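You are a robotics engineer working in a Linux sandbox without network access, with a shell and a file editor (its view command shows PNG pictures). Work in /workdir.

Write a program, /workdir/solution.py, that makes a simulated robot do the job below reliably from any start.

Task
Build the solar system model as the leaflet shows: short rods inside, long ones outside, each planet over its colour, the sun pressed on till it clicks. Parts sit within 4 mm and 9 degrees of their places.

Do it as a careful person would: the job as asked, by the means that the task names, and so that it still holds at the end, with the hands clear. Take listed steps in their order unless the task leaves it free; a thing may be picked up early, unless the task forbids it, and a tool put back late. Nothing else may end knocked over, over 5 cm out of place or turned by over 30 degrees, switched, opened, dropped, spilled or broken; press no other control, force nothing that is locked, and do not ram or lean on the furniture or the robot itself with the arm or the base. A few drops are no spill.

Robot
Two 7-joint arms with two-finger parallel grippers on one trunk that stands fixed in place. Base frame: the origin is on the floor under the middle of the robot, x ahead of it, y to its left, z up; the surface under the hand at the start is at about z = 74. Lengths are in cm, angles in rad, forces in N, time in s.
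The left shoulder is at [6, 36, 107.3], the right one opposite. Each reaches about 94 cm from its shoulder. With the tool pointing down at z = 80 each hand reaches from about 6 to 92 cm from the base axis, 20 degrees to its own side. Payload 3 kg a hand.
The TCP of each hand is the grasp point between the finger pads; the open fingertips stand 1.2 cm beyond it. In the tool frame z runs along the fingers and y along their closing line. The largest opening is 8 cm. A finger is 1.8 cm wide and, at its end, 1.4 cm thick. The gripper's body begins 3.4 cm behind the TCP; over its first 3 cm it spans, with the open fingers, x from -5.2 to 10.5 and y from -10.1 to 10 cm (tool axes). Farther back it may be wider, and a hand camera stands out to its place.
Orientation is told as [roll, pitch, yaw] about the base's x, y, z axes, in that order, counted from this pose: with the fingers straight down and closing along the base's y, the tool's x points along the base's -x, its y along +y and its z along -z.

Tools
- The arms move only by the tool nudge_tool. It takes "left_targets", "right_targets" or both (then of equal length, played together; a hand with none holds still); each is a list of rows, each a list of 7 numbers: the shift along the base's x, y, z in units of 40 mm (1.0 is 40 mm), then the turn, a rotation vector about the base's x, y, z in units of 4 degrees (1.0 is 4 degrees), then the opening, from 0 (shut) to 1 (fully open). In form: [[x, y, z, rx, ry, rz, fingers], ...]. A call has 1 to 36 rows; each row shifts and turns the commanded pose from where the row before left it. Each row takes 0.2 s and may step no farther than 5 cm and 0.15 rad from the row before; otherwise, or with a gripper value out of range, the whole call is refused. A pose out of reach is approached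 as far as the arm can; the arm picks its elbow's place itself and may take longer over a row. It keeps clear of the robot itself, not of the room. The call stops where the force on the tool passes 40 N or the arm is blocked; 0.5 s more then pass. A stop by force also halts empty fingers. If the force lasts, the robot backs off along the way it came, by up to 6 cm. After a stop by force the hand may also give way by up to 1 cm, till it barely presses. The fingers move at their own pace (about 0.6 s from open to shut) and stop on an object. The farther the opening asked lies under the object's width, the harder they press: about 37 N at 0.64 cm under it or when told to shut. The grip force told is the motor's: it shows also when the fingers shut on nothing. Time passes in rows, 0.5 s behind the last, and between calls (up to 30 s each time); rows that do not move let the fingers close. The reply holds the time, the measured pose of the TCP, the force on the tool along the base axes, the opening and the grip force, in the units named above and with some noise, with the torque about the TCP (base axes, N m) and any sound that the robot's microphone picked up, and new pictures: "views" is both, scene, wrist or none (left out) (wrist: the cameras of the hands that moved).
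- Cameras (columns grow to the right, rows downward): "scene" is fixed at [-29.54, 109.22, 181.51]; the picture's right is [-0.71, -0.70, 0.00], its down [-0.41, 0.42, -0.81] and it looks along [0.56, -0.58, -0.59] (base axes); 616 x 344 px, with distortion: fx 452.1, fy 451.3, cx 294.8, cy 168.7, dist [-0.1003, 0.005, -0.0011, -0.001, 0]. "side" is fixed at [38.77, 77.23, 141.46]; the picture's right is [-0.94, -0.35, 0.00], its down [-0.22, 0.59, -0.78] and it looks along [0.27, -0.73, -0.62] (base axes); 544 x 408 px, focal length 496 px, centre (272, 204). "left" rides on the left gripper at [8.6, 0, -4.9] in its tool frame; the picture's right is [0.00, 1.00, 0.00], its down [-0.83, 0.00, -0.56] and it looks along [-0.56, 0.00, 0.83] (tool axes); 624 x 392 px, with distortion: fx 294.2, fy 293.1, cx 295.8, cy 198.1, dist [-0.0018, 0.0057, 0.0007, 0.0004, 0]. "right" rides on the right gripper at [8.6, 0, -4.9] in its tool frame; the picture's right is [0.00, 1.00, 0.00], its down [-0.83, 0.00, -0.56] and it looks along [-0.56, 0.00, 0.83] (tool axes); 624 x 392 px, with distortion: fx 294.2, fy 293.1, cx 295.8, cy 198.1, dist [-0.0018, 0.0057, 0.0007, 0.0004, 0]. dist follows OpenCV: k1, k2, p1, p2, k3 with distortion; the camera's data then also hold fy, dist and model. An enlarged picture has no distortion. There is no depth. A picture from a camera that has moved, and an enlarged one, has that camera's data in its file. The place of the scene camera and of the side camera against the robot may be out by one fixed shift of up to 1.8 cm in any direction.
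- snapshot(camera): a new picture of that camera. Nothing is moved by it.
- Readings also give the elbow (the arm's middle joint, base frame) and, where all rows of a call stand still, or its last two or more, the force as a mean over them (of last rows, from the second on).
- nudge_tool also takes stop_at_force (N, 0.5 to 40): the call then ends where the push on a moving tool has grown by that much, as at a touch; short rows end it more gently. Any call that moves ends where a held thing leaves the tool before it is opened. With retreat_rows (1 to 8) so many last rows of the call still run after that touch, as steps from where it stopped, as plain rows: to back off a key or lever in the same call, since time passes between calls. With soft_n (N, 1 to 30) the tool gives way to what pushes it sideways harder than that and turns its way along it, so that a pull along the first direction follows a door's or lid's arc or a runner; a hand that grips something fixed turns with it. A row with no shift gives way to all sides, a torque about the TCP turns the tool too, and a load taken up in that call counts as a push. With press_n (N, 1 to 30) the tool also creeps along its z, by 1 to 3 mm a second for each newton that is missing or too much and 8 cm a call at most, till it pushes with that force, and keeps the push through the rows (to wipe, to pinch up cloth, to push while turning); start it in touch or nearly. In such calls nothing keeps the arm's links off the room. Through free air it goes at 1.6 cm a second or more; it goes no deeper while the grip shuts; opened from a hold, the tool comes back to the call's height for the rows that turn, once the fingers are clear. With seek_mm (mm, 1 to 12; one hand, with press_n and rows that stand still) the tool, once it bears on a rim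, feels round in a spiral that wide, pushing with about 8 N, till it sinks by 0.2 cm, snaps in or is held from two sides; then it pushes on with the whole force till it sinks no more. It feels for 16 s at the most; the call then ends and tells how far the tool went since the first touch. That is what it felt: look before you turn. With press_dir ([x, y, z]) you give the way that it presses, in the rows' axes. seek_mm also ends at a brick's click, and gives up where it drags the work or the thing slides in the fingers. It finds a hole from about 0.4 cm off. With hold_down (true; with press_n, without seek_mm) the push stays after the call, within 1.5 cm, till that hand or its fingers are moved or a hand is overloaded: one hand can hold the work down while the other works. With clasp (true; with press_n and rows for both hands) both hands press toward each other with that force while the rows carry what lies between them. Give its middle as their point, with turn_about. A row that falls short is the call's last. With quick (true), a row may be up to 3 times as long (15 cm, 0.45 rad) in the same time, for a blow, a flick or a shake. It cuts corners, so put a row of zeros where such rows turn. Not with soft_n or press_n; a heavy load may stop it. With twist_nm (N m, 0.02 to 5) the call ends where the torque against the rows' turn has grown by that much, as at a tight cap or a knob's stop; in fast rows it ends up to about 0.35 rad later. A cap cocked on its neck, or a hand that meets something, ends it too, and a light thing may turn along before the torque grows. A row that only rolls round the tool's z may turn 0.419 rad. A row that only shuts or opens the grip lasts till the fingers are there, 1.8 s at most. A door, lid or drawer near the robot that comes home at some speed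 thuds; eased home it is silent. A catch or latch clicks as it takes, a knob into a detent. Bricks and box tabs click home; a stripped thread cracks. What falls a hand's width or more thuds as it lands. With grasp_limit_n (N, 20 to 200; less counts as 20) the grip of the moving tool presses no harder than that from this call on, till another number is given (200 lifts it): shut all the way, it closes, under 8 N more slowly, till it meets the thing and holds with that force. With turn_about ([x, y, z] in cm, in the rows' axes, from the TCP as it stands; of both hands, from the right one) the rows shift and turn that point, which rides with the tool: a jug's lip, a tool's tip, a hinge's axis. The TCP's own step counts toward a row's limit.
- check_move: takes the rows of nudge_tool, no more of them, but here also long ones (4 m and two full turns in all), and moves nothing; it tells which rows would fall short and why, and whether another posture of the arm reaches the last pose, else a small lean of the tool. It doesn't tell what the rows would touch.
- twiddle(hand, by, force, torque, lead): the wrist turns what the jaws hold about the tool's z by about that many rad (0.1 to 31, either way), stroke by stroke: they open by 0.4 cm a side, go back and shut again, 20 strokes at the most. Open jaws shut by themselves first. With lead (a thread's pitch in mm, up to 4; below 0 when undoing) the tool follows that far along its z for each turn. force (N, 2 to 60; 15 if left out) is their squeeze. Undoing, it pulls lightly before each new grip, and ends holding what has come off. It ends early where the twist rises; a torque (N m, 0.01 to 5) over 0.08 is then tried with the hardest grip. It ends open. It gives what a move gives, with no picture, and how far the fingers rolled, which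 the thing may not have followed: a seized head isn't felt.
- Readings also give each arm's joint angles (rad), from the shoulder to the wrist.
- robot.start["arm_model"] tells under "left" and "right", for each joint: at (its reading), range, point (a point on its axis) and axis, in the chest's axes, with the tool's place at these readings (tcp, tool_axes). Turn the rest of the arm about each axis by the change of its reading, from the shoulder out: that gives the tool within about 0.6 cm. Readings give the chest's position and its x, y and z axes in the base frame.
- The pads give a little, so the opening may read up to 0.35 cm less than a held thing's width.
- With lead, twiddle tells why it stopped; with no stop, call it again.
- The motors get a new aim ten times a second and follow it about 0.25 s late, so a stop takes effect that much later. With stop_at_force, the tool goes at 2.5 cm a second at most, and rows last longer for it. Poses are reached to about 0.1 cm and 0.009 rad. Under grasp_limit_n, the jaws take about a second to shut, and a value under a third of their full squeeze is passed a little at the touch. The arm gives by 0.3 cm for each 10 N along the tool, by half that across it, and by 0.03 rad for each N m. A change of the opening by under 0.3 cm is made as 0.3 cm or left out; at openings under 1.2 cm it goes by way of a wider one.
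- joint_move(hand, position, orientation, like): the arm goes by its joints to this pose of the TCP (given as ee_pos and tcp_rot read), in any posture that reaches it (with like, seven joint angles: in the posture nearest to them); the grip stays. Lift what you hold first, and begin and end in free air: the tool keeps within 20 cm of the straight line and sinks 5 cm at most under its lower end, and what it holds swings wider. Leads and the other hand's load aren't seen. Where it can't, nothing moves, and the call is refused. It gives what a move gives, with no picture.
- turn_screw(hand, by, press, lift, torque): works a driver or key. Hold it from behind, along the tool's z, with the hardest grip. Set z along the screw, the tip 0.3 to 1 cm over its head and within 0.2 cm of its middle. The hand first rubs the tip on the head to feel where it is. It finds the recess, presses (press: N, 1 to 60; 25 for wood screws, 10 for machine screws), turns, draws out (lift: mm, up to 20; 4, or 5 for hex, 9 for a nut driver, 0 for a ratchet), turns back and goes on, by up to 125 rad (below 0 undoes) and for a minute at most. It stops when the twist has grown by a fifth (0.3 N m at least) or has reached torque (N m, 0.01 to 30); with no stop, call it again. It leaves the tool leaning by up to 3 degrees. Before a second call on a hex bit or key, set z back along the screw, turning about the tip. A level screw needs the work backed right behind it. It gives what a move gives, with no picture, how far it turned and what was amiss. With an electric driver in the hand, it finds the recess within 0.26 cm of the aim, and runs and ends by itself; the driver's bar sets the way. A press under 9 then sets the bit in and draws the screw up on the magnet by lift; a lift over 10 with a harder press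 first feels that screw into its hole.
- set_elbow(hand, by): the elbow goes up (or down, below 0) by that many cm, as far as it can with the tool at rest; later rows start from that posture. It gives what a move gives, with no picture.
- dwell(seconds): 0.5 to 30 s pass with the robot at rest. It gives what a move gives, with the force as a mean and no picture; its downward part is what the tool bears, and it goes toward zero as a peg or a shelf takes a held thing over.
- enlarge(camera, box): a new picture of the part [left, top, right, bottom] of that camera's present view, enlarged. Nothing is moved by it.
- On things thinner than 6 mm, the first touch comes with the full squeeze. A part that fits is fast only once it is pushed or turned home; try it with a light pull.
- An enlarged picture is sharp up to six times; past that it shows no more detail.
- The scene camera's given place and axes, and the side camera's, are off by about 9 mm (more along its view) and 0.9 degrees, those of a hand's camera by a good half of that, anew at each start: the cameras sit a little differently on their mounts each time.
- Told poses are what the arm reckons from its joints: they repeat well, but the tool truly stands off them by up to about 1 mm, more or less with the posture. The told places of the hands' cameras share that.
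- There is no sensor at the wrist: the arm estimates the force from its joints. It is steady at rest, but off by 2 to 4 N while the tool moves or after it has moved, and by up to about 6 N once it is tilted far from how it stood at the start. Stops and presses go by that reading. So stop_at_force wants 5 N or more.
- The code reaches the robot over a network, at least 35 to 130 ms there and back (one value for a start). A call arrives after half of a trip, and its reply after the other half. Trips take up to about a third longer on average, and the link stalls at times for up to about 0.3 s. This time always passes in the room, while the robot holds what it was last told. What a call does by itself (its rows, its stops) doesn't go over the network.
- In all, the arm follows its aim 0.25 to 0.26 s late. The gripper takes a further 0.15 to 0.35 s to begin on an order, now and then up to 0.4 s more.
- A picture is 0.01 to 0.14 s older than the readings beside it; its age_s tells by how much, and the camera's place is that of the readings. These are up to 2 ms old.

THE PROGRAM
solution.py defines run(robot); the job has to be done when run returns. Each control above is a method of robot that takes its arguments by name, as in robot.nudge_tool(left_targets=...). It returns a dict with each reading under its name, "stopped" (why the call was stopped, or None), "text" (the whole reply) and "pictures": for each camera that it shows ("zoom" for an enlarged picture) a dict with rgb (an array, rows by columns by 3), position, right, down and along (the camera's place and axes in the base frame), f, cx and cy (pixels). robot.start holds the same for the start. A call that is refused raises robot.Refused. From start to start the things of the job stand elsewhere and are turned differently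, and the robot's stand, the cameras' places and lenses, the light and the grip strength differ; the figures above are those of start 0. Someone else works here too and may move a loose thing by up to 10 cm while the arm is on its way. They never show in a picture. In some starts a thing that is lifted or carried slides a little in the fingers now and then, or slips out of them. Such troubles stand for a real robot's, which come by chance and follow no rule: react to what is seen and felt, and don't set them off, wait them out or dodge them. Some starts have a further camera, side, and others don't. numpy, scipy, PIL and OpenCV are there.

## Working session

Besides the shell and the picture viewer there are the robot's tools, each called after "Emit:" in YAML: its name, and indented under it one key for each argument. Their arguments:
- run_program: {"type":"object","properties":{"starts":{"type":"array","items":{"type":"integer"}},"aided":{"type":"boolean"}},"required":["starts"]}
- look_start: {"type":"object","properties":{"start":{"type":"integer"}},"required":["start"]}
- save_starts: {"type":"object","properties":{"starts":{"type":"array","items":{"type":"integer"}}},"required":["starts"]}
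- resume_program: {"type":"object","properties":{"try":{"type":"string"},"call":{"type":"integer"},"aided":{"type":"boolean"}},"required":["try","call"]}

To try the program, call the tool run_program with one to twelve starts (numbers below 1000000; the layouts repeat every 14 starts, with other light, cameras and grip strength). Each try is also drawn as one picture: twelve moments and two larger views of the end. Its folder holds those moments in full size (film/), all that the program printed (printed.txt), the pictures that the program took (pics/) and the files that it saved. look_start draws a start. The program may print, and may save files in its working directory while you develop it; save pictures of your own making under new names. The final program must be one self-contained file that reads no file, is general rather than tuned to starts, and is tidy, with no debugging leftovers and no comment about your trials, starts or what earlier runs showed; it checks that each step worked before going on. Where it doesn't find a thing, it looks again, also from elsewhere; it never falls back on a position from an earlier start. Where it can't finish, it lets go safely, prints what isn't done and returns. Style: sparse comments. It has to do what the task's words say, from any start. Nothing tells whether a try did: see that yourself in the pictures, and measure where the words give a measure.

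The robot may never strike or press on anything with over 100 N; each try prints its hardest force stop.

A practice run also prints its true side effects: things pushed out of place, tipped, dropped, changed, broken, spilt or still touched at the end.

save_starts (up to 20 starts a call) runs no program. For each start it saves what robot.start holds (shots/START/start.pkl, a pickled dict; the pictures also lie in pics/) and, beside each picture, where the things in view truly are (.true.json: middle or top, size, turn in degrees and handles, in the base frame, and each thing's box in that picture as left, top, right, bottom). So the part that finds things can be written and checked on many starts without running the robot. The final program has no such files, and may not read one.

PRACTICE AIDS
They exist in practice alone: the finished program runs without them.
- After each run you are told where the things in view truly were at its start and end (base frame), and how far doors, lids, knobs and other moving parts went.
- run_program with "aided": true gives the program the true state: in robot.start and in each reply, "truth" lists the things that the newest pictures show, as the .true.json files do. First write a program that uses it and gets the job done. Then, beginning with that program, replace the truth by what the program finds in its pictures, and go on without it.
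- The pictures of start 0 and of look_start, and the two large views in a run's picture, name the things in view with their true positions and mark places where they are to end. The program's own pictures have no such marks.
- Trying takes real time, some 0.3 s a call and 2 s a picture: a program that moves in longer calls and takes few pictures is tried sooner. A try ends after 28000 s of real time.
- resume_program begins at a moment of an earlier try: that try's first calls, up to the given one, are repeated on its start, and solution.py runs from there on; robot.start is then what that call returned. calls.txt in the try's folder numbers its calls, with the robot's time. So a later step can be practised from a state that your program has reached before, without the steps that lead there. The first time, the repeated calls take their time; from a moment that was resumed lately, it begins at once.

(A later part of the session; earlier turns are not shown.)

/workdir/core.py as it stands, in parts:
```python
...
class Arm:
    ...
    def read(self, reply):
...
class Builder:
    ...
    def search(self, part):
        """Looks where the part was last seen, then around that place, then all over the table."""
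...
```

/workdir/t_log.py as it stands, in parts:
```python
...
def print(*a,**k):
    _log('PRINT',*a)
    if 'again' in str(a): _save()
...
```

```bash
cd /workdir; cat > /tmp/an2.py <<'E'
import re,glob,numpy as np
for f in sorted(glob.glob('runs/037_*/log.txt')):
    L=open(f).read().split('\n')
    for i,l in enumerate(L):
        m=re.search(r'TRIAL (\w+) (\S+) amount (\S+) rot (\w+) sink (\S+) two (\w+) from (\[.*?\]) meas (\[.*?\]) held (\[.*?\]) -> (\[.*?\])',l)
        if m and m.group(4)=='True' and np.linalg.norm(eval(m.group(10)))>.27:
            print(f[9:16],l[:170])
            j=i-1
            out=[]
            while 'X grasp' not in L[j]:
                if ' X ' in L[j]: out.append(L[j])
                j-=1
            out.append(L[j])
            for o in out[::-1]:
                o=re.sub(r"b \[.*?\] -?\d+\.0 ","",o); o=re.sub(r'\s+',' ',o); print('    ',o[:150])
E
python3 /tmp/an2.py
```

```text
start77 [705s #453] TRIAL left -15/36 amount 0.06 rot True sink 0.0 two True from [0.35, 0.35] meas [0.24, 0.33] held [0.05, -0.15] -> [0.25, -0.15]
     [695s #445] X grasp J [0.35, 0.35, 0.0] 3 rod ('[0.15, 0.15, 0.0]', 3) p [88.52, 3.08, 86.0] -15/35 F [0.7, -0.3, -1.8] w 4.9 None
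     [696s #447] X turn J [0.05, -0.15, 0.0] 1 rod ('[-0.05, -0.05, 0.0]', 1) p [88.21, 2.62, 86.0] -15/36 F [1.0, -0.7, -1.5] w 4.9 None
     [698s #448] X half J [0.25, -0.15, 0.0] 2 rod ('[0.15, -0.05, 0.0]', 2) p [88.19, 2.63, 85.99] -15/37 F [1.3, -0.9, -2.1] w 5.2 None
     [699s #449] X open J [0.25, -0.15, 0.0] 2 rod ('[0.15, -0.05, 0.0]', 2) p [88.2, 2.63, 86.0] -15/37 F [0.9, -0.9, -2.1] w 5.7 None
     [701s #450] X open J [0.25, -0.15, 0.0] 2 rod ('[0.15, -0.05, 0.0]', 2) p [88.15, 2.63, 90.48] -15/37 F [0.6, -0.9, -1.7] w 5.7 None
     [705s #453] X dwell J [0.25, -0.15, 0.0] 2 rod ('[0.15, -0.05, 0.0]', 2) p [88.15, 2.63, 90.47] -15/37 F [0.6, -0.9, -1.7] w 5.7 None
start78 [546s #329] TRIAL right 15/37 amount 0.06 rot True sink 0.0 two False from [0.45, -0.25] meas [0.36, -0.25] held [-0.05, 0.05] -> [0.35, -0.05]
     [537s #321] X grasp J [0.35, -0.25, 0.0] 3 rod ('[0.15, -0.05, 0.0]', 3) p [88.68, -2.51, 85.97] 15/35 F [2.1, -1.7, 2.6] w 4.99 None
     [538s #323] X turn J [-0.05, 0.15, 0.0] 0 rod ('[-0.05, 0.05, 0.0]', 1) p [88.25, -2.15, 85.96] 15/37 F [1.7, -2.1, 2.7] w 4.99 None
     [540s #324] X turn J [-0.05, 0.05, 0.0] 0 rod ('[-0.05, 0.05, 0.0]', 1) p [88.18, -2.2, 85.96] 15/37 F [1.8, -2.1, 1.8] w 4.99 None
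     [541s #325] X open J [0.25, -0.05, 0.0] 2 rod ('[0.15, -0.05, 0.0]', 2) p [88.18, -2.21, 85.96] 15/37 F [1.7, -1.9, 1.5] w 5.7 None
     [543s #326] X open J [0.35, -0.05, 0.0] 2 rod ('[0.15, -0.05, 0.0]', 2) p [88.21, -2.18, 90.52] 15/37 F [1.0, -1.5, 0.5] w 5.7 None
     [546s #329] X dwell J [0.35, -0.05, 0.0] 2 rod ('[0.15, -0.05, 0.0]', 2) p [88.21, -2.17, 90.52] 15/37 F [1.1, -1.5, 0.4] w 5.7 None
start80 [681s #474] TRIAL left -7/26 amount 0.047 rot True sink 0.15 two True from [0.25, -0.45] meas [0.1, -0.46] held [0.15, -0.05] -> [0.45, -0.15]
     [670s #465] X grasp J [0.25, -0.45, 0.0] 3 rod ('[0.05, -0.15, 0.0]', 3) p [88.43, 12.3, 86.01] -7/25 F [-0.4, 1.0, 1.4] w 4.94 None
     [672s #467] X turn J [0.15, -0.05, 0.0] 1 rod ('[0.05, 0.05, 0.0]', 1) p [88.31, 12.73, 85.99] -7/26 F [0.6, 1.4, 1.9] w 4.94 None
     [673s #468] X sink J [0.15, -0.05, 0.0] 1 rod ('[0.05, 0.05, 0.0]', 1) p [88.31, 12.72, 85.97] -7/26 F [1.3, 1.8, 3.6] w 4.94 None
     [674s #469] X half J [0.45, -0.15, 0.0] 3 rod ('[0.15, -0.05, 0.0]', 3) p [88.32, 12.74, 85.89] -7/26 F [0.4, 2.1, 0.8] w 5.24 None
     [676s #470] X open J [0.45, -0.15, 0.0] 3 rod ('[0.15, -0.05, 0.0]', 3) p [88.32, 12.74, 85.89] -7/26 F [0.6, 2.1, 0.7] w 5.74 None
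     [678s #471] X open J [0.45, -0.15, 0.0] 3 rod ('[0.15, -0.05, 0.0]', 3) p [88.31, 12.8, 90.35] -7/26 F [2.5, 1.0, -0.1] w 5.74 None
     [681s #474] X dwell J [0.45, -0.15, 0.0] 3 rod ('[0.15, -0.05, 0.0]', 3) p [88.31, 12.8, 90.35] -7/26 F [2.4, 0.8, -0.2] w 5.74 None
start82 [864s #459] TRIAL right 15/30 amount 0.06 rot True sink 0.0 two False from [0.05, 0.45] meas [-0.08, 0.39] held [0.15, -0.15] -> [0.25, 0.25]
     [853s #450] X grasp J [0.05, 0.45, 0.1] 3 rod ('[0.05, 0.25, 0.0]', 3) p [88.27, -6.83, 86.04] 15/30 F [1.3, -1.3, 1.9] w 4.93 None
     [855s #452] X turn J [0.05, -0.05, 0.1] 0 rod ('[0.05, -0.05, 0.0]', 1) p [88.33, -7.43, 86.0] 15/30 F [1.5, 0.2, 1.6] w 4.93 None
     [856s #453] X turn J [0.15, -0.05, 0.1] 0 rod ('[0.05, -0.05, 0.0]', 1) p [88.33, -7.42, 86.01] 15/30 F [1.5, 0.2, 1.8] w 4.93 None
     [857s #454] X turn J [0.15, -0.15, 0.1] 0 rod ('[0.05, -0.05, 0.0]', 2) p [88.43, -7.42, 86.01] 15/30 F [0.7, 0.1, 1.6] w 4.93 None
     [858s #455] X open J [0.25, 0.25, 0.0] 2 rod ('[0.15, 0.15, 0.0]', 2) p [88.45, -7.42, 86.03] 15/30 F [0.9, 0.1, 1.8] w 5.72 None
     [860s #456] X open J [0.25, 0.25, 0.0] 2 rod ('[0.15, 0.15, 0.0]', 2) p [88.4, -7.42, 90.52] 15/30 F [1.3, 1.1, -0.3] w 5.72 None
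     [864s #459] X dwell J [0.25, 0.25, 0.0] 2 rod ('[0.15, 0.15, 0.0]', 2) p [88.41, -7.42, 90.52] 15/30 F [1.2, 0.8, -0.2] w 5.72 None
start82 [935s #520] TRIAL right 0/27 amount 0.06 rot True sink 0.15 two True from [-0.35, 0.35] meas [-0.57, 0.22] held [0.15, 0.05] -> [0.15, 0.25]
     [925s #511] X grasp J [-0.35, 0.25, 0.0] 3 rod ('[-0.15, 0.15, 0.0]', 3) p [87.76, -6.96, 86.05] 0/30 F [1.8, -0.8, 1.4] w 5.04 None
     [926s #513] X turn J [0.15, 0.05, 0.0] 1 rod ('[0.05, 0.05, 0.0]', 1) p [88.33, -7.18, 86.06] 0/27 F [0.0, 0.0, 1.9] w 5.04 None
     [927s #514] X sink J [0.15, 0.05, 0.0] 1 rod ('[0.05, 0.05, 0.0]', 1) p [88.33, -7.17, 86.03] 0/27 F [0.3, 0.2, 4.0] w 5.04 None
     [929s #515] X half J [0.15, 0.15, 0.0] 1 rod ('[0.05, 0.05, 0.0]', 1) p [88.32, -7.19, 85.9] 0/27 F [0.3, 0.5, 3.0] w 5.35 None
     [930s #516] X open J [0.15, 0.25, 0.0] 1 rod ('[0.05, 0.15, 0.0]', 1) p [88.32, -7.19, 85.9] 0/27 F [0.2, 0.6, 2.9] w 5.74 None
     [932s #517] X open J [0.15, 0.25, 0.0] 1 rod ('[0.05, 0.15, 0.0]', 1) p [88.32, -7.19, 90.42] 0/27 F [-0.2, -0.1, 0.0] w 5.74 None
     [935s #520] X dwell J [0.15, 0.25, 0.0] 1 rod ('[0.05, 0.15, 0.0]', 1) p [88.32, -7.19, 90.4] 0/27 F [0.0, -0.1, 0.0] w 5.74 None
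start83 [542s #340] TRIAL right 15/28 amount 0.047 rot True sink 0.0 two True from [-0.55, 0.05] meas [-0.63, 0.03] held [-0.05, 0.05] -> [-0.45, 0.05]
     [532s #332] X grasp J [-0.55, 0.15, 0.0] 4 rod ('[-0.25, 0.05, 0.0]', 3) p [88.62, -8.7, 86.07] 15/30 F [-0.3, -0.3, 0.5] w 4.97 None
     [533s #334] X turn J [-0.05, 0.05, 0.0] 1 rod ('[-0.05, 0.05, 0.0]', 1) p [89.05, -8.74, 86.08] 15/28 F [0.0, -1.8, -0.3] w 4.97 None
     [535s #335] X half J [-0.45, 0.05, 0.0] 3 rod ('[-0.15, 0.05, 0.0]', 3) p [89.06, -8.74, 86.07] 15/28 F [0.1, -1.7, -0.4] w 5.26 None
     [536s #336] X open J [-0.45, 0.05, 0.0] 3 rod ('[-0.15, 0.05, 0.0]', 3) p [89.06, -8.74, 86.08] 15/28 F [0.0, -1.7, -0.4] w 5.76 None
     [538s #337] X open J [-0.45, 0.05, 0.0] 3 rod ('[-0.15, 0.05, 0.0]', 3) p [89.06, -8.75, 90.59] 15/28 F [1.4, -1.5, -1.8] w 5.76 None
     [542s #340] X dwell J [-0.45, 0.05, 0.0] 3 rod ('[-0.15, 0.05, 0.0]', 3) p [89.06, -8.75, 90.59] 15/28 F [1.3, -1.4, -1.7] w 5.76 None
start84 [830s #471] TRIAL left -7/28 amount 0.047 rot True sink 0.15 two False from [-0.25, -0.45] meas [-0.37, -0.39] held [0.05, -0.05] -> [0.15, -0.35]
     [820s #463] X grasp J [-0.25, -0.35, 0.0] 3 rod ('[-0.05, -0.15, 0.0]', 3) p [87.99, 7.42, 86.06] -7/30 F [-0.2, -0.8, -0.3] w 4.99 None
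     [822s #465] X turn J [0.05, -0.05, 0.0] 1 rod ('[0.05, 0.05, 0.0]', 1) p [88.27, 7.73, 86.07] -7/28 F [-0.6, -0.3, -0.7] w 4.99 None
     [823s #466] X sink J [0.05, -0.05, 0.0] 1 rod ('[0.05, 0.05, 0.0]', 1) p [88.28, 7.73, 86.04] -7/28 F [-0.7, -0.6, 1.1] w 4.99 None
     [824s #467] X open J [0.15, -0.25, 0.0] 2 rod ('[0.05, -0.05, 0.0]', 2) p [88.27, 7.71, 85.91] -7/28 F [0.9, -0.4, -1.0] w 5.7 None
     [826s #468] X open J [0.15, -0.35, 0.0] 3 rod ('[0.05, -0.15, 0.0]', 3) p [88.27, 7.72, 90.43] -7/28 F [-0.8, -0.1, -1.3] w 5.7 None
     [830s #471] X dwell J [0.15, -0.35, 0.0] 3 rod ('[0.05, -0.15, 0.0]', 3) p [88.27, 7.72, 90.43] -7/28 F [-0.7, -0.1, -1.3] w 5.7 None
start84 [1031s #635] TRIAL left -8/29 amount 0.047 rot True sink 0.0 two False from [-0.25, -0.45] meas [-0.31, -0.5] held [0.05, -0.15] -> [0.25, -0.25]
     [1020s #626] X grasp J [-0.25, -0.45, 0.0] 4 rod ('[-0.15, -0.15, 0.0]', 3) p [88.06, 7.3, 86.13] -8/30 F [-1.1, 0.0, 0.6] w 4.99 None
     [1021s #628] X turn J [0.05, 0.05, 0.0] 1 rod ('[0.05, 0.05, 0.0]', 0) p [88.34, 7.78, 86.15] -8/29 F [-0.8, -0.5, -0.9] w 4.99 None
     [1022s #629] X turn J [-0.05, -0.05, 0.0] 1 rod ('[-0.05, 0.05, 0.0]', 1) p [88.22, 7.66, 86.15] -8/29 F [-0.2, 0.4, -0.7] w 4.99 None
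     [1024s #630] X turn J [0.05, -0.15, 0.0] 1 rod ('[-0.05, -0.05, 0.0]', 1) p [88.34, 7.66, 86.14] -8/29 F [-0.5, -0.3, -0.6] w 4.99 None
     [1025s #631] X open J [0.25, -0.25, 0.0] 3 rod ('[0.15, -0.05, 0.0]', 2) p [88.34, 7.66, 86.15] -8/29 F [-0.4, -0.1, -0.3] w 5.7 None
     [1027s #632] X open J [0.25, -0.25, 0.0] 3 rod ('[0.15, -0.05, 0.0]', 2) p [88.28, 7.67, 90.65] -8/29 F [0.0, -0.8, -0.8] w 5.7 None
     [1031s #635] X dwell J [0.25, -0.25, 0.0] 3 rod ('[0.15, -0.05, 0.0]', 2) p [88.29, 7.68, 90.65] -8/29 F [0.3, -0.8, -0.5] w 5.7 None
start86 [620s #368] TRIAL right 15/33 amount 0.047 rot True sink 0.15 two False from [0.45, 0.05] meas [0.43, -0.05] held [-0.05, 0.05] -> [0.25, 0.35]
     [610s #360] X grasp J [0.45, 0.05, 0.0] 3 rod ('[0.25, 0.05, 0.0]', 3) p [88.74, -7.32, 86.03] 15/30 F [-0.4, -1.8, 1.5] w 5.02 None
     [611s #362] X turn J [-0.05, 0.05, 0.0] 1 rod ('[-0.05, 0.05, 0.0]', 0) p [88.25, -7.26, 86.0] 15/33 F [1.3, -2.4, 1.9] w 5.02 None
     [612s #363] X sink J [-0.05, 0.05, 0.0] 1 rod ('[-0.05, 0.05, 0.0]', 0) p [88.25, -7.28, 85.98] 15/33 F [1.1, -2.3, 3.6] w 5.02 None
     [614s #364] X open J [0.25, 0.35, 0.0] 2 rod ('[0.05, 0.15, 0.0]', 2) p [88.25, -7.3, 85.88] 15/33 F [-1.2, -2.3, 0.9] w 5.72 None
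     [616s #365] X open J [0.25, 0.35, 0.0] 3 rod ('[0.05, 0.15, 0.0]', 2) p [88.29, -7.29, 90.39] 15/33 F [-0.7, -1.2, 0.9] w 5.72 None
     [620s #368] X dwell J [0.25, 0.35, 0.0] 3 rod ('[0.05, 0.15, 0.0]', 2) p [88.28, -7.29, 90.38] 15/33 F [-0.5, -1.2, 0.9] w 5.72 None
```

```bash
cd /workdir; cat src/a_head.py src/b_arm.py
```

```text
"""Builds the solar system model in the leaflet's order: sun, short rods, inner planets, long rods, outer planets."""
from collections import Counter
from contextlib import suppress
from dataclasses import dataclass, field, replace

import cv2
import numpy as np
from scipy.optimize import least_squares
from scipy.spatial.transform import Rotation

UP = np.array([0.0, 0.0, 1.0])

TABLE_Z = 74.0

# The kit, in cm. Heights on the base count from its printed plate.
BASE_R, BASE_H, MAT_H = 15.0, 1.8, 0.6
ORBITS = np.array([5.2, 6.4, 7.6, 8.8, 10.1, 11.3, 12.5, 13.7])
SOCKET_TURNS = np.radians(180 + 137.5 * np.arange(8))
SOCKET_H, SOCKET_R, SPOT_R = 1.5, 0.78, 1.27
POST_H, POST_R, PIN_H = 5.5, 0.9, 2.0
ROD_R, SHORT, LONG = 0.4, 5.5, 9.0
# How far a rod can lean in its socket, in rad.
ROD_PLAY = 0.047
HOLDER_H, HOLDER_R, RIM_R = 2.0, 1.1, 0.55
PEG_H, PEG_R = 0.6, 0.42
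RING_R, RING_DROP = 2.9, 0.55

# The middle of the grooves in the finger pads, in the tool frame.
POCKET = np.array([0.0, 0.0, 0.33])
# How much wider than a part the fingers open to take it and to let it go.
GAPE, LOOSE = 0.9, 0.6
# How far off a thing is out of a hand's way.
HAND_ROOM = 14.0


class Trouble(Exception):
    """A step did not work."""


def unit(v):
    v = np.asarray(v, float)
    return v / np.maximum(np.linalg.norm(v, axis=-1, keepdims=True), 1e-9)


def dist(a, b=0.0):
    return np.linalg.norm(np.asarray(a, float) - b, axis=-1)


def angle(a, b):
    return np.degrees(np.arccos(np.clip((unit(a) * unit(b)).sum(-1), -1, 1)))


def turn(vec):
    return Rotation.from_rotvec(vec).as_matrix()


def turn_of(matrix):
    return Rotation.from_matrix(matrix).as_rotvec()


def about(axis, a):
    """Rotation matrices about the x, y or z axis (0, 1, 2) for an array of angles."""
    a = np.asarray(a, float)
    i, j = (axis + 1) % 3, (axis + 2) % 3
    m = np.zeros(a.shape + (3, 3))
    m[..., axis, axis] = 1
    m[..., i, i] = m[..., j, j] = np.cos(a)
    m[..., j, i] = np.sin(a)
    m[..., i, j] = -np.sin(a)
    return m


def swing(a, b):
    """The shortest turn from direction a to direction b, as a rotation vector."""
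    axis = np.cross(a, b)
    if dist(axis) < 1e-6:
        axis = across(a)[0]
    return unit(axis) * np.radians(angle(a, b))


def across(v):
    """Two unit vectors square to v and to each other."""
    v = unit(v)
    a = unit(np.cross(v, np.where(np.abs(v[..., 2:]) < 0.9, UP, [1.0, 0, 0])))
    return a, np.cross(v, a)


def attitude(heading, lean):
    """Tool axes with the camera on the side of heading and the fingers leaning that way (degrees)."""
    return about(2, np.radians(heading)) @ about(1, -np.radians(lean)) @ np.diag([1.0, -1, -1])


def ring(n):
    a = np.arange(n) * 2 * np.pi / n
    return np.stack([np.cos(a), np.sin(a), 0 * a], -1)


def globe(n):
    """Evenly spread directions."""
    z, a = np.linspace(1, -1, n), np.arange(n) * np.pi * (3 - np.sqrt(5))
    return np.c_[np.sqrt(1 - z * z) * np.cos(a), np.sqrt(1 - z * z) * np.sin(a), z]


def around(axes, n):
    """For each axis, n directions square to it."""
    a, b = (v[..., None, :] for v in across(axes))
    return ring(n)[:, :1] * a + ring(n)[:, 1:2] * b


def span_of(half, step):
    return np.arange(-int(half / step + 1e-6), int(half / step + 1e-6) + 1) * step


def grid(*axes):
    return np.stack(np.meshgrid(*axes, indexing="ij"), -1).reshape(-1, len(axes))


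def chain(a, b, radius):
    """Balls (x, y, z, r) that fill a bar from a to b."""
    points = np.linspace(a, b, int(dist(a, b) / (1.2 * radius)) + 2)
    return np.c_[points, np.full(len(points), radius)]


# ---------------------------------------------------------------- the gripper's shape

def gripper_boxes(width):
    """Middles, half sizes and axes of boxes that hold the gripper, in the tool frame."""
    w = width / 2
    boxes = [((0, 0, -4.7), (2.2, 10.3, 1.4), 0), ((0, 0, -8.5), (3.1, 10.3, 2.5), 0),
             ((-4.05, 0, -6.1), (1.15, 1.6, 1.8), 0), ((8.75, 0, -6.5), (1.3, 1.4, 1.3), -34),
             ((5.2, 0, -8.45), (2.7, 0.6, 0.6), -22), ((0, 0, -17), (4.5, 4.5, 6), 0)]
    for s in (1, -1):
        boxes += [((0, s * (w + 0.7), 0.1), (0.9, 0.7, 1.1), 0), ((0, s * (w + 1.4), -1.6), (1.0, 0.7, 0.6), 0),
                  ((0, s * (w + 1.5), -2.8), (1.05, 1.2, 0.6), 0)]
    middles, halves, tilts = (np.array(column, float) for column in zip(*boxes))
    return middles, halves, about(1, np.radians(tilts))


def gripper_points(width, per_edge=2):
    middles, halves, axes = gripper_boxes(width)
    lattice = grid(*[np.linspace(-1, 1, per_edge)] * 3)
    return (middles[:, None] + np.einsum("bij,bkj->bki", axes, halves[:, None] * lattice)).reshape(-1, 3)


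def gripper_gap(points, width):
    """Distance of points (tool frame) from the gripper."""
    gap = np.full(points.shape[:-1], np.inf)
    for middle, half, axes in zip(*gripper_boxes(width)):
        gap = np.minimum(gap, dist(np.maximum(np.abs((points - middle) @ axes) - half, 0)))
    return gap


# ---------------------------------------------------------------- one arm

class Arm:
    UPPER, FORE, ELBOW, WRIST, TOOL = 31.6, 38.4, 8.25, 8.8, 20.7

    def __init__(self, robot, side):
        self.robot, self.side = robot, side
        self.sign = -1 if side == "left" else 1
        start = robot.start
        model = start["arm_model"][side]
        self.shoulder = np.array(start["chest position"]) + np.array(model["point"][0]) @ np.array(start["chest axes"])
        self.low, self.high = np.array(model["range"]).T
        self.held = self.hold = self.grip = self.skin = None
        self.heard_click = False
        self.read(start)
        self.aim = (self.pos, self.rot)
        self.opening = 8.0
        self.home = (np.array([62.0, -60.0 * self.sign, 97.0]), attitude(-25 * self.sign, 25))
        self.lens = start["pictures"][side]
        pos, rot = told_pose(self.lens)
        self.mount = (self.rot.T @ (pos - self.pos), self.rot.T @ rot)
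        self.fix, self.mat, self.offset = np.zeros(6), None, np.zeros(3)

    def read(self, reply):
        side = self.side
        self.pos = np.array(reply[side + "_ee_pos"], float)
        self.rot = Rotation.from_euler("xyz", reply[side + "_tcp_rot"]).as_matrix() @ np.diag([-1.0, 1, -1])
        self.elbow = np.array(reply[side + "_elbow"], float)
        self.joints = np.array(reply[side + "_joint angles"], float)
        self.force = np.array(reply[side + "_wrist_force"], float)
        self.width = reply[side + "_gripper_width"]
        if self.held:
            self.held.pos, self.held.axis = self.pos + self.rot @ self.hold[0], self.rot @ self.hold[1]

    def keep(self, pos, axis):
        """Notes how the held part sits in the fingers."""
        self.held.pos, self.held.axis, self.hold = pos, axis, ((pos - self.pos) @ self.rot, axis @ self.rot)

    def bear(self, part, pos, grip):
        """The fingers have shut on the part and drawn it to their middle."""
        self.held, self.grip, self.heard_click = part, grip, False
        self.keep(pos - self.rot[:, 1] * ((pos + grip * part.axis - self.pos) @ self.rot[:, 1]), part.axis)
        self.skin = part.skin and (part.skin[0] @ self.rot, part.skin[1])

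    def posture(self, pos, rot):
        """For each pose: the strain of the easiest posture (inf if there is none), its joint angles and its wrist."""
        pos, rot = np.reshape(pos, (-1, 3)), np.reshape(rot, (-1, 3, 3))
        q7 = np.linspace(self.low[6] + 0.08, self.high[6] - 0.08, 80)
        frame = rot[:, None] @ about(2, -self.sign * q7)
        span = pos[:, None] - frame @ np.array([-self.WRIST, 0, self.TOOL]) - self.shoulder
        a, b, length = np.hypot(self.ELBOW, self.UPPER), np.hypot(self.ELBOW, self.FORE), dist(span)
        straight = np.arctan2(self.ELBOW, self.UPPER) + np.arctan2(self.ELBOW, self.FORE)
        q4 = straight + np.arccos(np.clip((length ** 2 - a * a - b * b) / (2 * a * b), -1, 1))
        vx = self.ELBOW * (np.cos(q4) - 1) - self.UPPER * np.sin(q4)
        vz = self.ELBOW * np.sin(q4) + self.UPPER * np.cos(q4) + self.FORE
        local = np.einsum("nmij,nmi->nmj", frame, span)
        sine = -local[..., 1] / vx
        q5 = np.arcsin(np.clip(sine, -1, 1))
        q5 = np.stack([q5, np.copysign(np.pi, q5) - q5])
        q6 = (np.arctan2(vx * np.cos(q5), vz) - np.arctan2(local[..., 0], local[..., 2]) + 2) % (2 * np.pi) - 2
        upper = frame @ about(1, -q6) @ about(2, -q5) @ about(1, -q4)
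        line = unit(span)
        swivel = angle(np.cross(upper[..., 2], line), np.cross(UP, line))
        slack = a + b - length
        margin = np.minimum(np.minimum(q6 - self.low[5], self.high[5] - q6), self.high[3] - q4)
        strain = ((swivel / 40) ** 2 + (q5 / 1.8) ** 2 + 0.5 / np.maximum(slack, 0.01) + 0.06 / np.maximum(margin, 0.01)
                  + 0.06 / np.minimum(q7 - self.low[6], self.high[6] - q7))
        # An upright upper arm lets the shoulder wind up, a straight wrist the forearm.
        strain = strain + (np.maximum(0.25 - (upper[..., 2] * unit(span * [1, 1, 0])).sum(-1), 0) / 0.15) ** 2
        strain = strain + (np.maximum(0.38 - q6, 0) / 0.15) ** 2
        strain = np.where((np.abs(sine) < 1) & (slack > 0.35) & (margin > 0.08) & (swivel < 60) & (np.abs(q5) < 2.6),
                          strain, np.inf)
        n = np.arange(len(pos))
        branch, k = np.divmod(strain.transpose(1, 0, 2).reshape(len(pos), -1).argmin(1), len(q7))
        top = upper[branch, n, k]
        joints = np.c_[np.arctan2(top[:, 1, 2], top[:, 0, 2]), np.arccos(top[:, 2, 2]), np.arctan2(top[:, 2, 1], -top[:, 2, 0]),
                       q4[n, k], q5[branch, n, k], q6[branch, n, k], q7[k]]
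        return strain[branch, n, k], joints * [self.sign, 1, self.sign, 1, self.sign, 1, 1], self.shoulder + span[n, k]

    def strain(self, pos, rot):
        return self.posture(pos, rot)[0]

    def path(self, poses, step=2.6, begin=None):
        """Eased straight legs through the poses; each winds the wrist the way that its last joint allows."""
        (p0, r0), q0 = (self.aim, self.joints[6]) if begin is None else (begin, self.posture(*begin)[1][0, 6])
        legs = []
        for p1, r1 in poses:
            tip = swing(r0[:, 2], r1[:, 2])
            twist = turn_of((turn(tip) @ r0).T @ r1)[2]
            if dist(tip) + abs(twist) > 0.05:
                strain, joints, _ = self.posture(p1, r1)
                if np.isfinite(strain[0]):
                    q1 = joints[0, 6]
                    twist += 2 * np.pi * np.round((self.sign * (q1 - q0) - twist) / (2 * np.pi))
                    q0 = q1
            least = max(dist(p1, p0) / step, np.hypot(dist(tip), twist) / 0.125, 1)
            n = int(np.ceil(least)) + (2 if least > 1.5 else 0)
            pace = np.minimum(np.minimum(np.arange(n) + 1, n - np.arange(n)) / 2.0, 1)
            s = np.cumsum(pace)[:, None] / pace.sum()
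            legs.append((p0 + s * (p1 - p0), turn(s * tip) @ r0 @ about(2, s[:, 0] * twist)))
            p0, r0 = np.asarray(p1, float), r1
        return legs

    def rows(self, positions, rotations):
        shifts = np.diff(np.r_[[self.aim[0]], positions], axis=0) / 4
        before = np.r_[[self.aim[1]], rotations[:-1]]
        turns = np.degrees(turn_of(rotations @ before.transpose(0, 2, 1))) / 4
        return np.c_[shifts, turns, np.full(len(shifts), self.opening / 8)].tolist()

    def can_follow(self, legs):
        positions, rotations = (np.concatenate(part) for part in zip(*legs))
        ends = np.cumsum([len(leg[0]) for leg in legs]) - 1
        keep = np.union1d(ends, np.linspace(0, ends[-1], 36 - len(ends)).astype(int))
        try:
            reply = self.robot.check_move(**{self.side + "_targets": self.rows(positions[keep], rotations[keep])})
        except self.robot.Refused:
            return False
        return "every row is in reach" in reply["text"]

    def call(self, rows, **options):
        reply = self.robot.nudge_tool(**{self.side + "_targets": rows}, **options)
        self.read(reply)
        self.heard_click |= any(line.startswith("heard") and ("snap" in line or "click" in line) for line in reply["text"].split("\n"))
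        return reply

    def follow(self, legs, free=True, **options):
        """Runs the legs and comes to rest. Gives the last reply."""
        positions, rotations = (np.concatenate(part) for part in zip(*legs))
        positions, rotations = np.r_[positions, [positions[-1]] * 2], np.r_[rotations, [rotations[-1]] * 2]
        ends = list(np.cumsum([len(leg[0]) for leg in legs])[:-1]) + [len(positions)]
        done = 0
        while done < len(positions):
            end = max([e for e in ends if done < e <= done + 36], default=done + min(36, (len(positions) - done) // 2))
            reply = self.call(self.rows(positions[done:end], rotations[done:end]), **options)
            self.aim, done = (positions[end - 1], rotations[end - 1]), end
            if reply["stopped"]:
                self.aim = (self.pos, self.rot)
                return reply
        if free:
            # The arm stops a little off its aim, at random; a lasting offset means that the aim is elsewhere.
            shift, tip = self.pos - self.aim[0], turn_of(self.rot @ self.aim[1].T)
            self.aim = (self.aim[0] + shift * (1 if dist(shift) > 0.25 else 0.3),
                        turn(tip * (1 if dist(tip) > 0.025 else 0.3)) @ self.aim[1])
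        return reply

    def move(self, pos, rot=None, step=2.6, **options):
        return self.follow(self.path([(np.asarray(pos, float), self.aim[1] if rot is None else rot)], step), **options)

    def shift(self, by, **options):
        return self.move(self.aim[0] + by, **options)

    def unwind(self):
        """Goes home by its joints, into the easiest posture there."""
        pos, rot = self.home
        turned = Rotation.from_matrix(rot @ np.diag([-1.0, 1, -1])).as_euler("xyz")
        self.read(self.robot.joint_move(hand=self.side, position=pos.tolist(), orientation=turned.tolist(),
                                        like=self.posture(pos, rot)[1][0].tolist()))
        self.aim = self.home

    def fingers(self, opening):
        self.opening = float(np.clip(opening, 0, 8))
        return self.call([[0] * 6 + [self.opening / 8]] * 2)

    def look(self, at=None, radius=None):
        """A picture of the hand's camera; with a place given, enlarged to a ball of that radius around it."""
        box = None
        if at is not None:
            wide = Shot(self, self.lens, True)
            rows, cols = self.lens["rgb"].shape[:2]
            half = np.clip(1.1 * wide.fx * radius / max(wide.local(at)[2], 1), rows / 10, rows / 2)
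            half = np.array([half * cols / rows, half])
            middle = np.clip(wide.project(at), half, np.array([cols, rows]) - half)
            box = np.r_[np.ceil(middle - half), np.floor(middle + half)].astype(int).tolist()
        if box is None:
            return Shot(self, self.robot.snapshot(camera=self.side)["pictures"][self.side])
        return Shot(self, self.robot.enlarge(camera=self.side, box=box)["pictures"]["zoom"])

    def chart(self, at=None, radius=None):
        """The same, in the frame of the table's map, which each arm reckons a little off."""
        shot = self.look(None if at is None else at + self.offset, radius)
        shot.pos, shot.tool = shot.pos - self.offset, (self.pos - self.offset, self.rot)
        return shot
```

```bash
cd /workdir; grep -n "RESEAT\|Jupiter" runs/036_start63/log.txt | cut -c1-200 | tail -90
```

```text
295:[1020s #550]     measure_ball Jupiter [-0.16, -0.02, 0.0] 0.95
297:[1026s #553] PLAN Jupiter [73.62, -19.16, 76.92] tilt 0 left rod 4 [88.53, 2.81, 85.32] -15/35 -30/35 early 0.15 cost 7.0
298:[1032s #556]     measure_ball Jupiter [0.07, -0.02, -0.0] 0.89
301:[1048s #565]   TRUTH Jupiter held [-0.09, 0.0, 0.11] tilt 0 believed 0
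302:[1048s #565]     measure_ball Jupiter [-0.03, -0.08, -0.0] 0.94
309:[1058s #572]     measure_ball Jupiter [0.21, 0.15, -0.0] 0.96
312:[1058s #573]   seated Jupiter [0.18, 0.12, 0.0] 0 true [0.35, 0.15]
360:[1218s #655]   TRUTH moved Jupiter [88.8, 2.9, 85.9] [89.0, 3.0, 85.9] [0, 0, 0]
380:[1223s #666]     measure_ball Jupiter [0.33, 0.21, 0.35] 0.94
383:[1223s #667]   seated Jupiter [0.45, 0.24, 0.0] 0 true [0.55, 0.25]
384:[1239s #672]     measure_ball Jupiter [0.61, 0.28, 0.03] 0.92
387:[1239s #673]   seated Jupiter [0.5, 0.25, 0.0] 0 true [0.55, 0.25]
397:[1274s #688] PLAN Jupiter [89.02, 3.06, 85.75] tilt 0 left rod 4 [88.52, 2.81, 85.35] -23/35 -23/35 early 0.00 cost 1.6
398:[1281s #691]     measure_ball Jupiter [-0.09, -0.04, 0.0] 0.97
400:[1288s #696]   TRUTH Jupiter held [0.04, -0.08, 0.07] tilt 4 believed 5
403:[1293s #700]     measure_ball Jupiter [0.45, 0.16, -0.01] 0.97
406:[1293s #701]   seated Jupiter [0.42, 0.16, -0.0] 5 true [0.55, 0.25]
407:[1293s #701]   RESEAT Jupiter
408:[1293s #702] PLAN Jupiter [88.94, 2.97, 85.75] tilt 5 left rod 4 [88.52, 2.81, 85.35] -23/35 -23/35 early 0.00 cost 1.6
409:[1295s #705]     measure_ball Jupiter [0.05, 0.01, -0.0] 0.97
411:[1303s #710]   TRUTH Jupiter held [-0.0, -0.02, 0.07] tilt 4 believed 0
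414:[1308s #714]     measure_ball Jupiter [0.52, 0.25, -0.01] 0.97
417:[1308s #715]   seated Jupiter [0.5, 0.22, 0.0] 0 true [0.55, 0.25]
418:[1308s #715]   RESEAT Jupiter
420:[1312s #719]     measure_ball Jupiter [0.55, 0.1, 0.03] 0.91
423:[1312s #720]   seated Jupiter [0.55, 0.11, 0.0] 0 true [0.55, 0.25]
424:[1315s #723]     measure_ball Jupiter [0.59, 0.1, 0.03] 0.92
427:[1315s #724]   seated Jupiter [0.53, 0.12, 0.0] 0 true [0.55, 0.25]
452:[1390s #759] PLAN Jupiter [89.08, 2.95, 85.77] tilt 0 left rod 4 [88.55, 2.83, 85.37] -23/35 -23/35 early 0.00 cost 1.6
453:[1393s #762]     measure_ball Jupiter [-0.07, 0.06, 0.0] 0.98
455:[1401s #767]   TRUTH Jupiter held [-0.03, -0.03, 0.05] tilt 4 believed 5
458:[1406s #771]     measure_ball Jupiter [0.49, 0.25, -0.01] 0.97
461:[1406s #772]   seated Jupiter [0.48, 0.23, 0.0] 0 true [0.55, 0.25]
462:[1406s #772]   RESEAT Jupiter
463:[1406s #773] PLAN Jupiter [89.02, 3.06, 85.77] tilt 0 left rod 4 [88.55, 2.83, 85.37] -23/35 -23/35 early 0.00 cost 1.6
464:[1408s #776]     measure_ball Jupiter [-0.03, -0.06, 0.0] 0.98
466:[1415s #781]   TRUTH Jupiter held [0.0, 0.0, 0.05] tilt 4 believed 5
469:[1420s #785]     measure_ball Jupiter [0.44, 0.2, -0.01] 0.96
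472:[1420s #786]   seated Jupiter [0.41, 0.19, 0.0] 5 true [0.55, 0.25]
473:[1420s #786]   RESEAT Jupiter
475:[1424s #790]     measure_ball Jupiter [0.55, 0.16, 0.03] 0.94
478:[1424s #791]   seated Jupiter [0.56, 0.17, 0.0] 0 true [0.55, 0.25]
479:[1428s #794]     measure_ball Jupiter [0.61, 0.28, 0.03] 0.93
482:[1428s #795]   seated Jupiter [0.51, 0.23, -0.0] 0 true [0.55, 0.25]
507:[1500s #830] PLAN Jupiter [89.04, 3.05, 85.77] tilt 0 left rod 4 [88.53, 2.82, 85.37] -23/35 -23/35 early 0.00 cost 1.6
508:[1507s #833]     measure_ball Jupiter [-0.05, -0.06, 0.0] 0.97
510:[1515s #838]   TRUTH Jupiter held [-0.0, 0.01, 0.05] tilt 4 believed 5
513:[1520s #842]     measure_ball Jupiter [0.45, 0.11, -0.01] 0.97
516:[1520s #843]   seated Jupiter [0.4, 0.11, 0.0] 5 true [0.55, 0.15]
517:[1520s #843]   RESEAT Jupiter
518:[1520s #844] PLAN Jupiter [88.93, 2.94, 85.77] tilt 5 left rod 4 [88.53, 2.82, 85.37] -23/35 -23/35 early 0.00 cost 1.7
519:[1522s #847]     measure_ball Jupiter [0.05, -0.01, -0.0] 0.98
521:[1530s #852]   TRUTH Jupiter held [0.02, -0.02, 0.05] tilt 3 believed 5
524:[1535s #855]   TRUTH moved Jupiter [89.0, 3.0, 85.9] [88.9, 2.7, 85.9] [0, 0, 0]
525:[1535s #856]     measure_ball Jupiter [0.37, -0.08, -0.01] 0.96
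528:[1535s #857]   seated Jupiter [0.33, -0.12, -0.0] 0 true [0.45, -0.05]
529:[1535s #857]   RESEAT Jupiter
531:[1539s #861]     measure_ball Jupiter [0.37, -0.22, 0.02] 0.95
534:[1539s #862]   seated Jupiter [0.4, -0.23, 0.0] 0 true [0.45, -0.05]
535:[1542s #865]     measure_ball Jupiter [0.41, -0.16, 0.02] 0.92
538:[1542s #866]   seated Jupiter [0.38, -0.13, -0.0] 0 true [0.45, -0.05]
563:[1623s #904] PRINT not done: Jupiter
```

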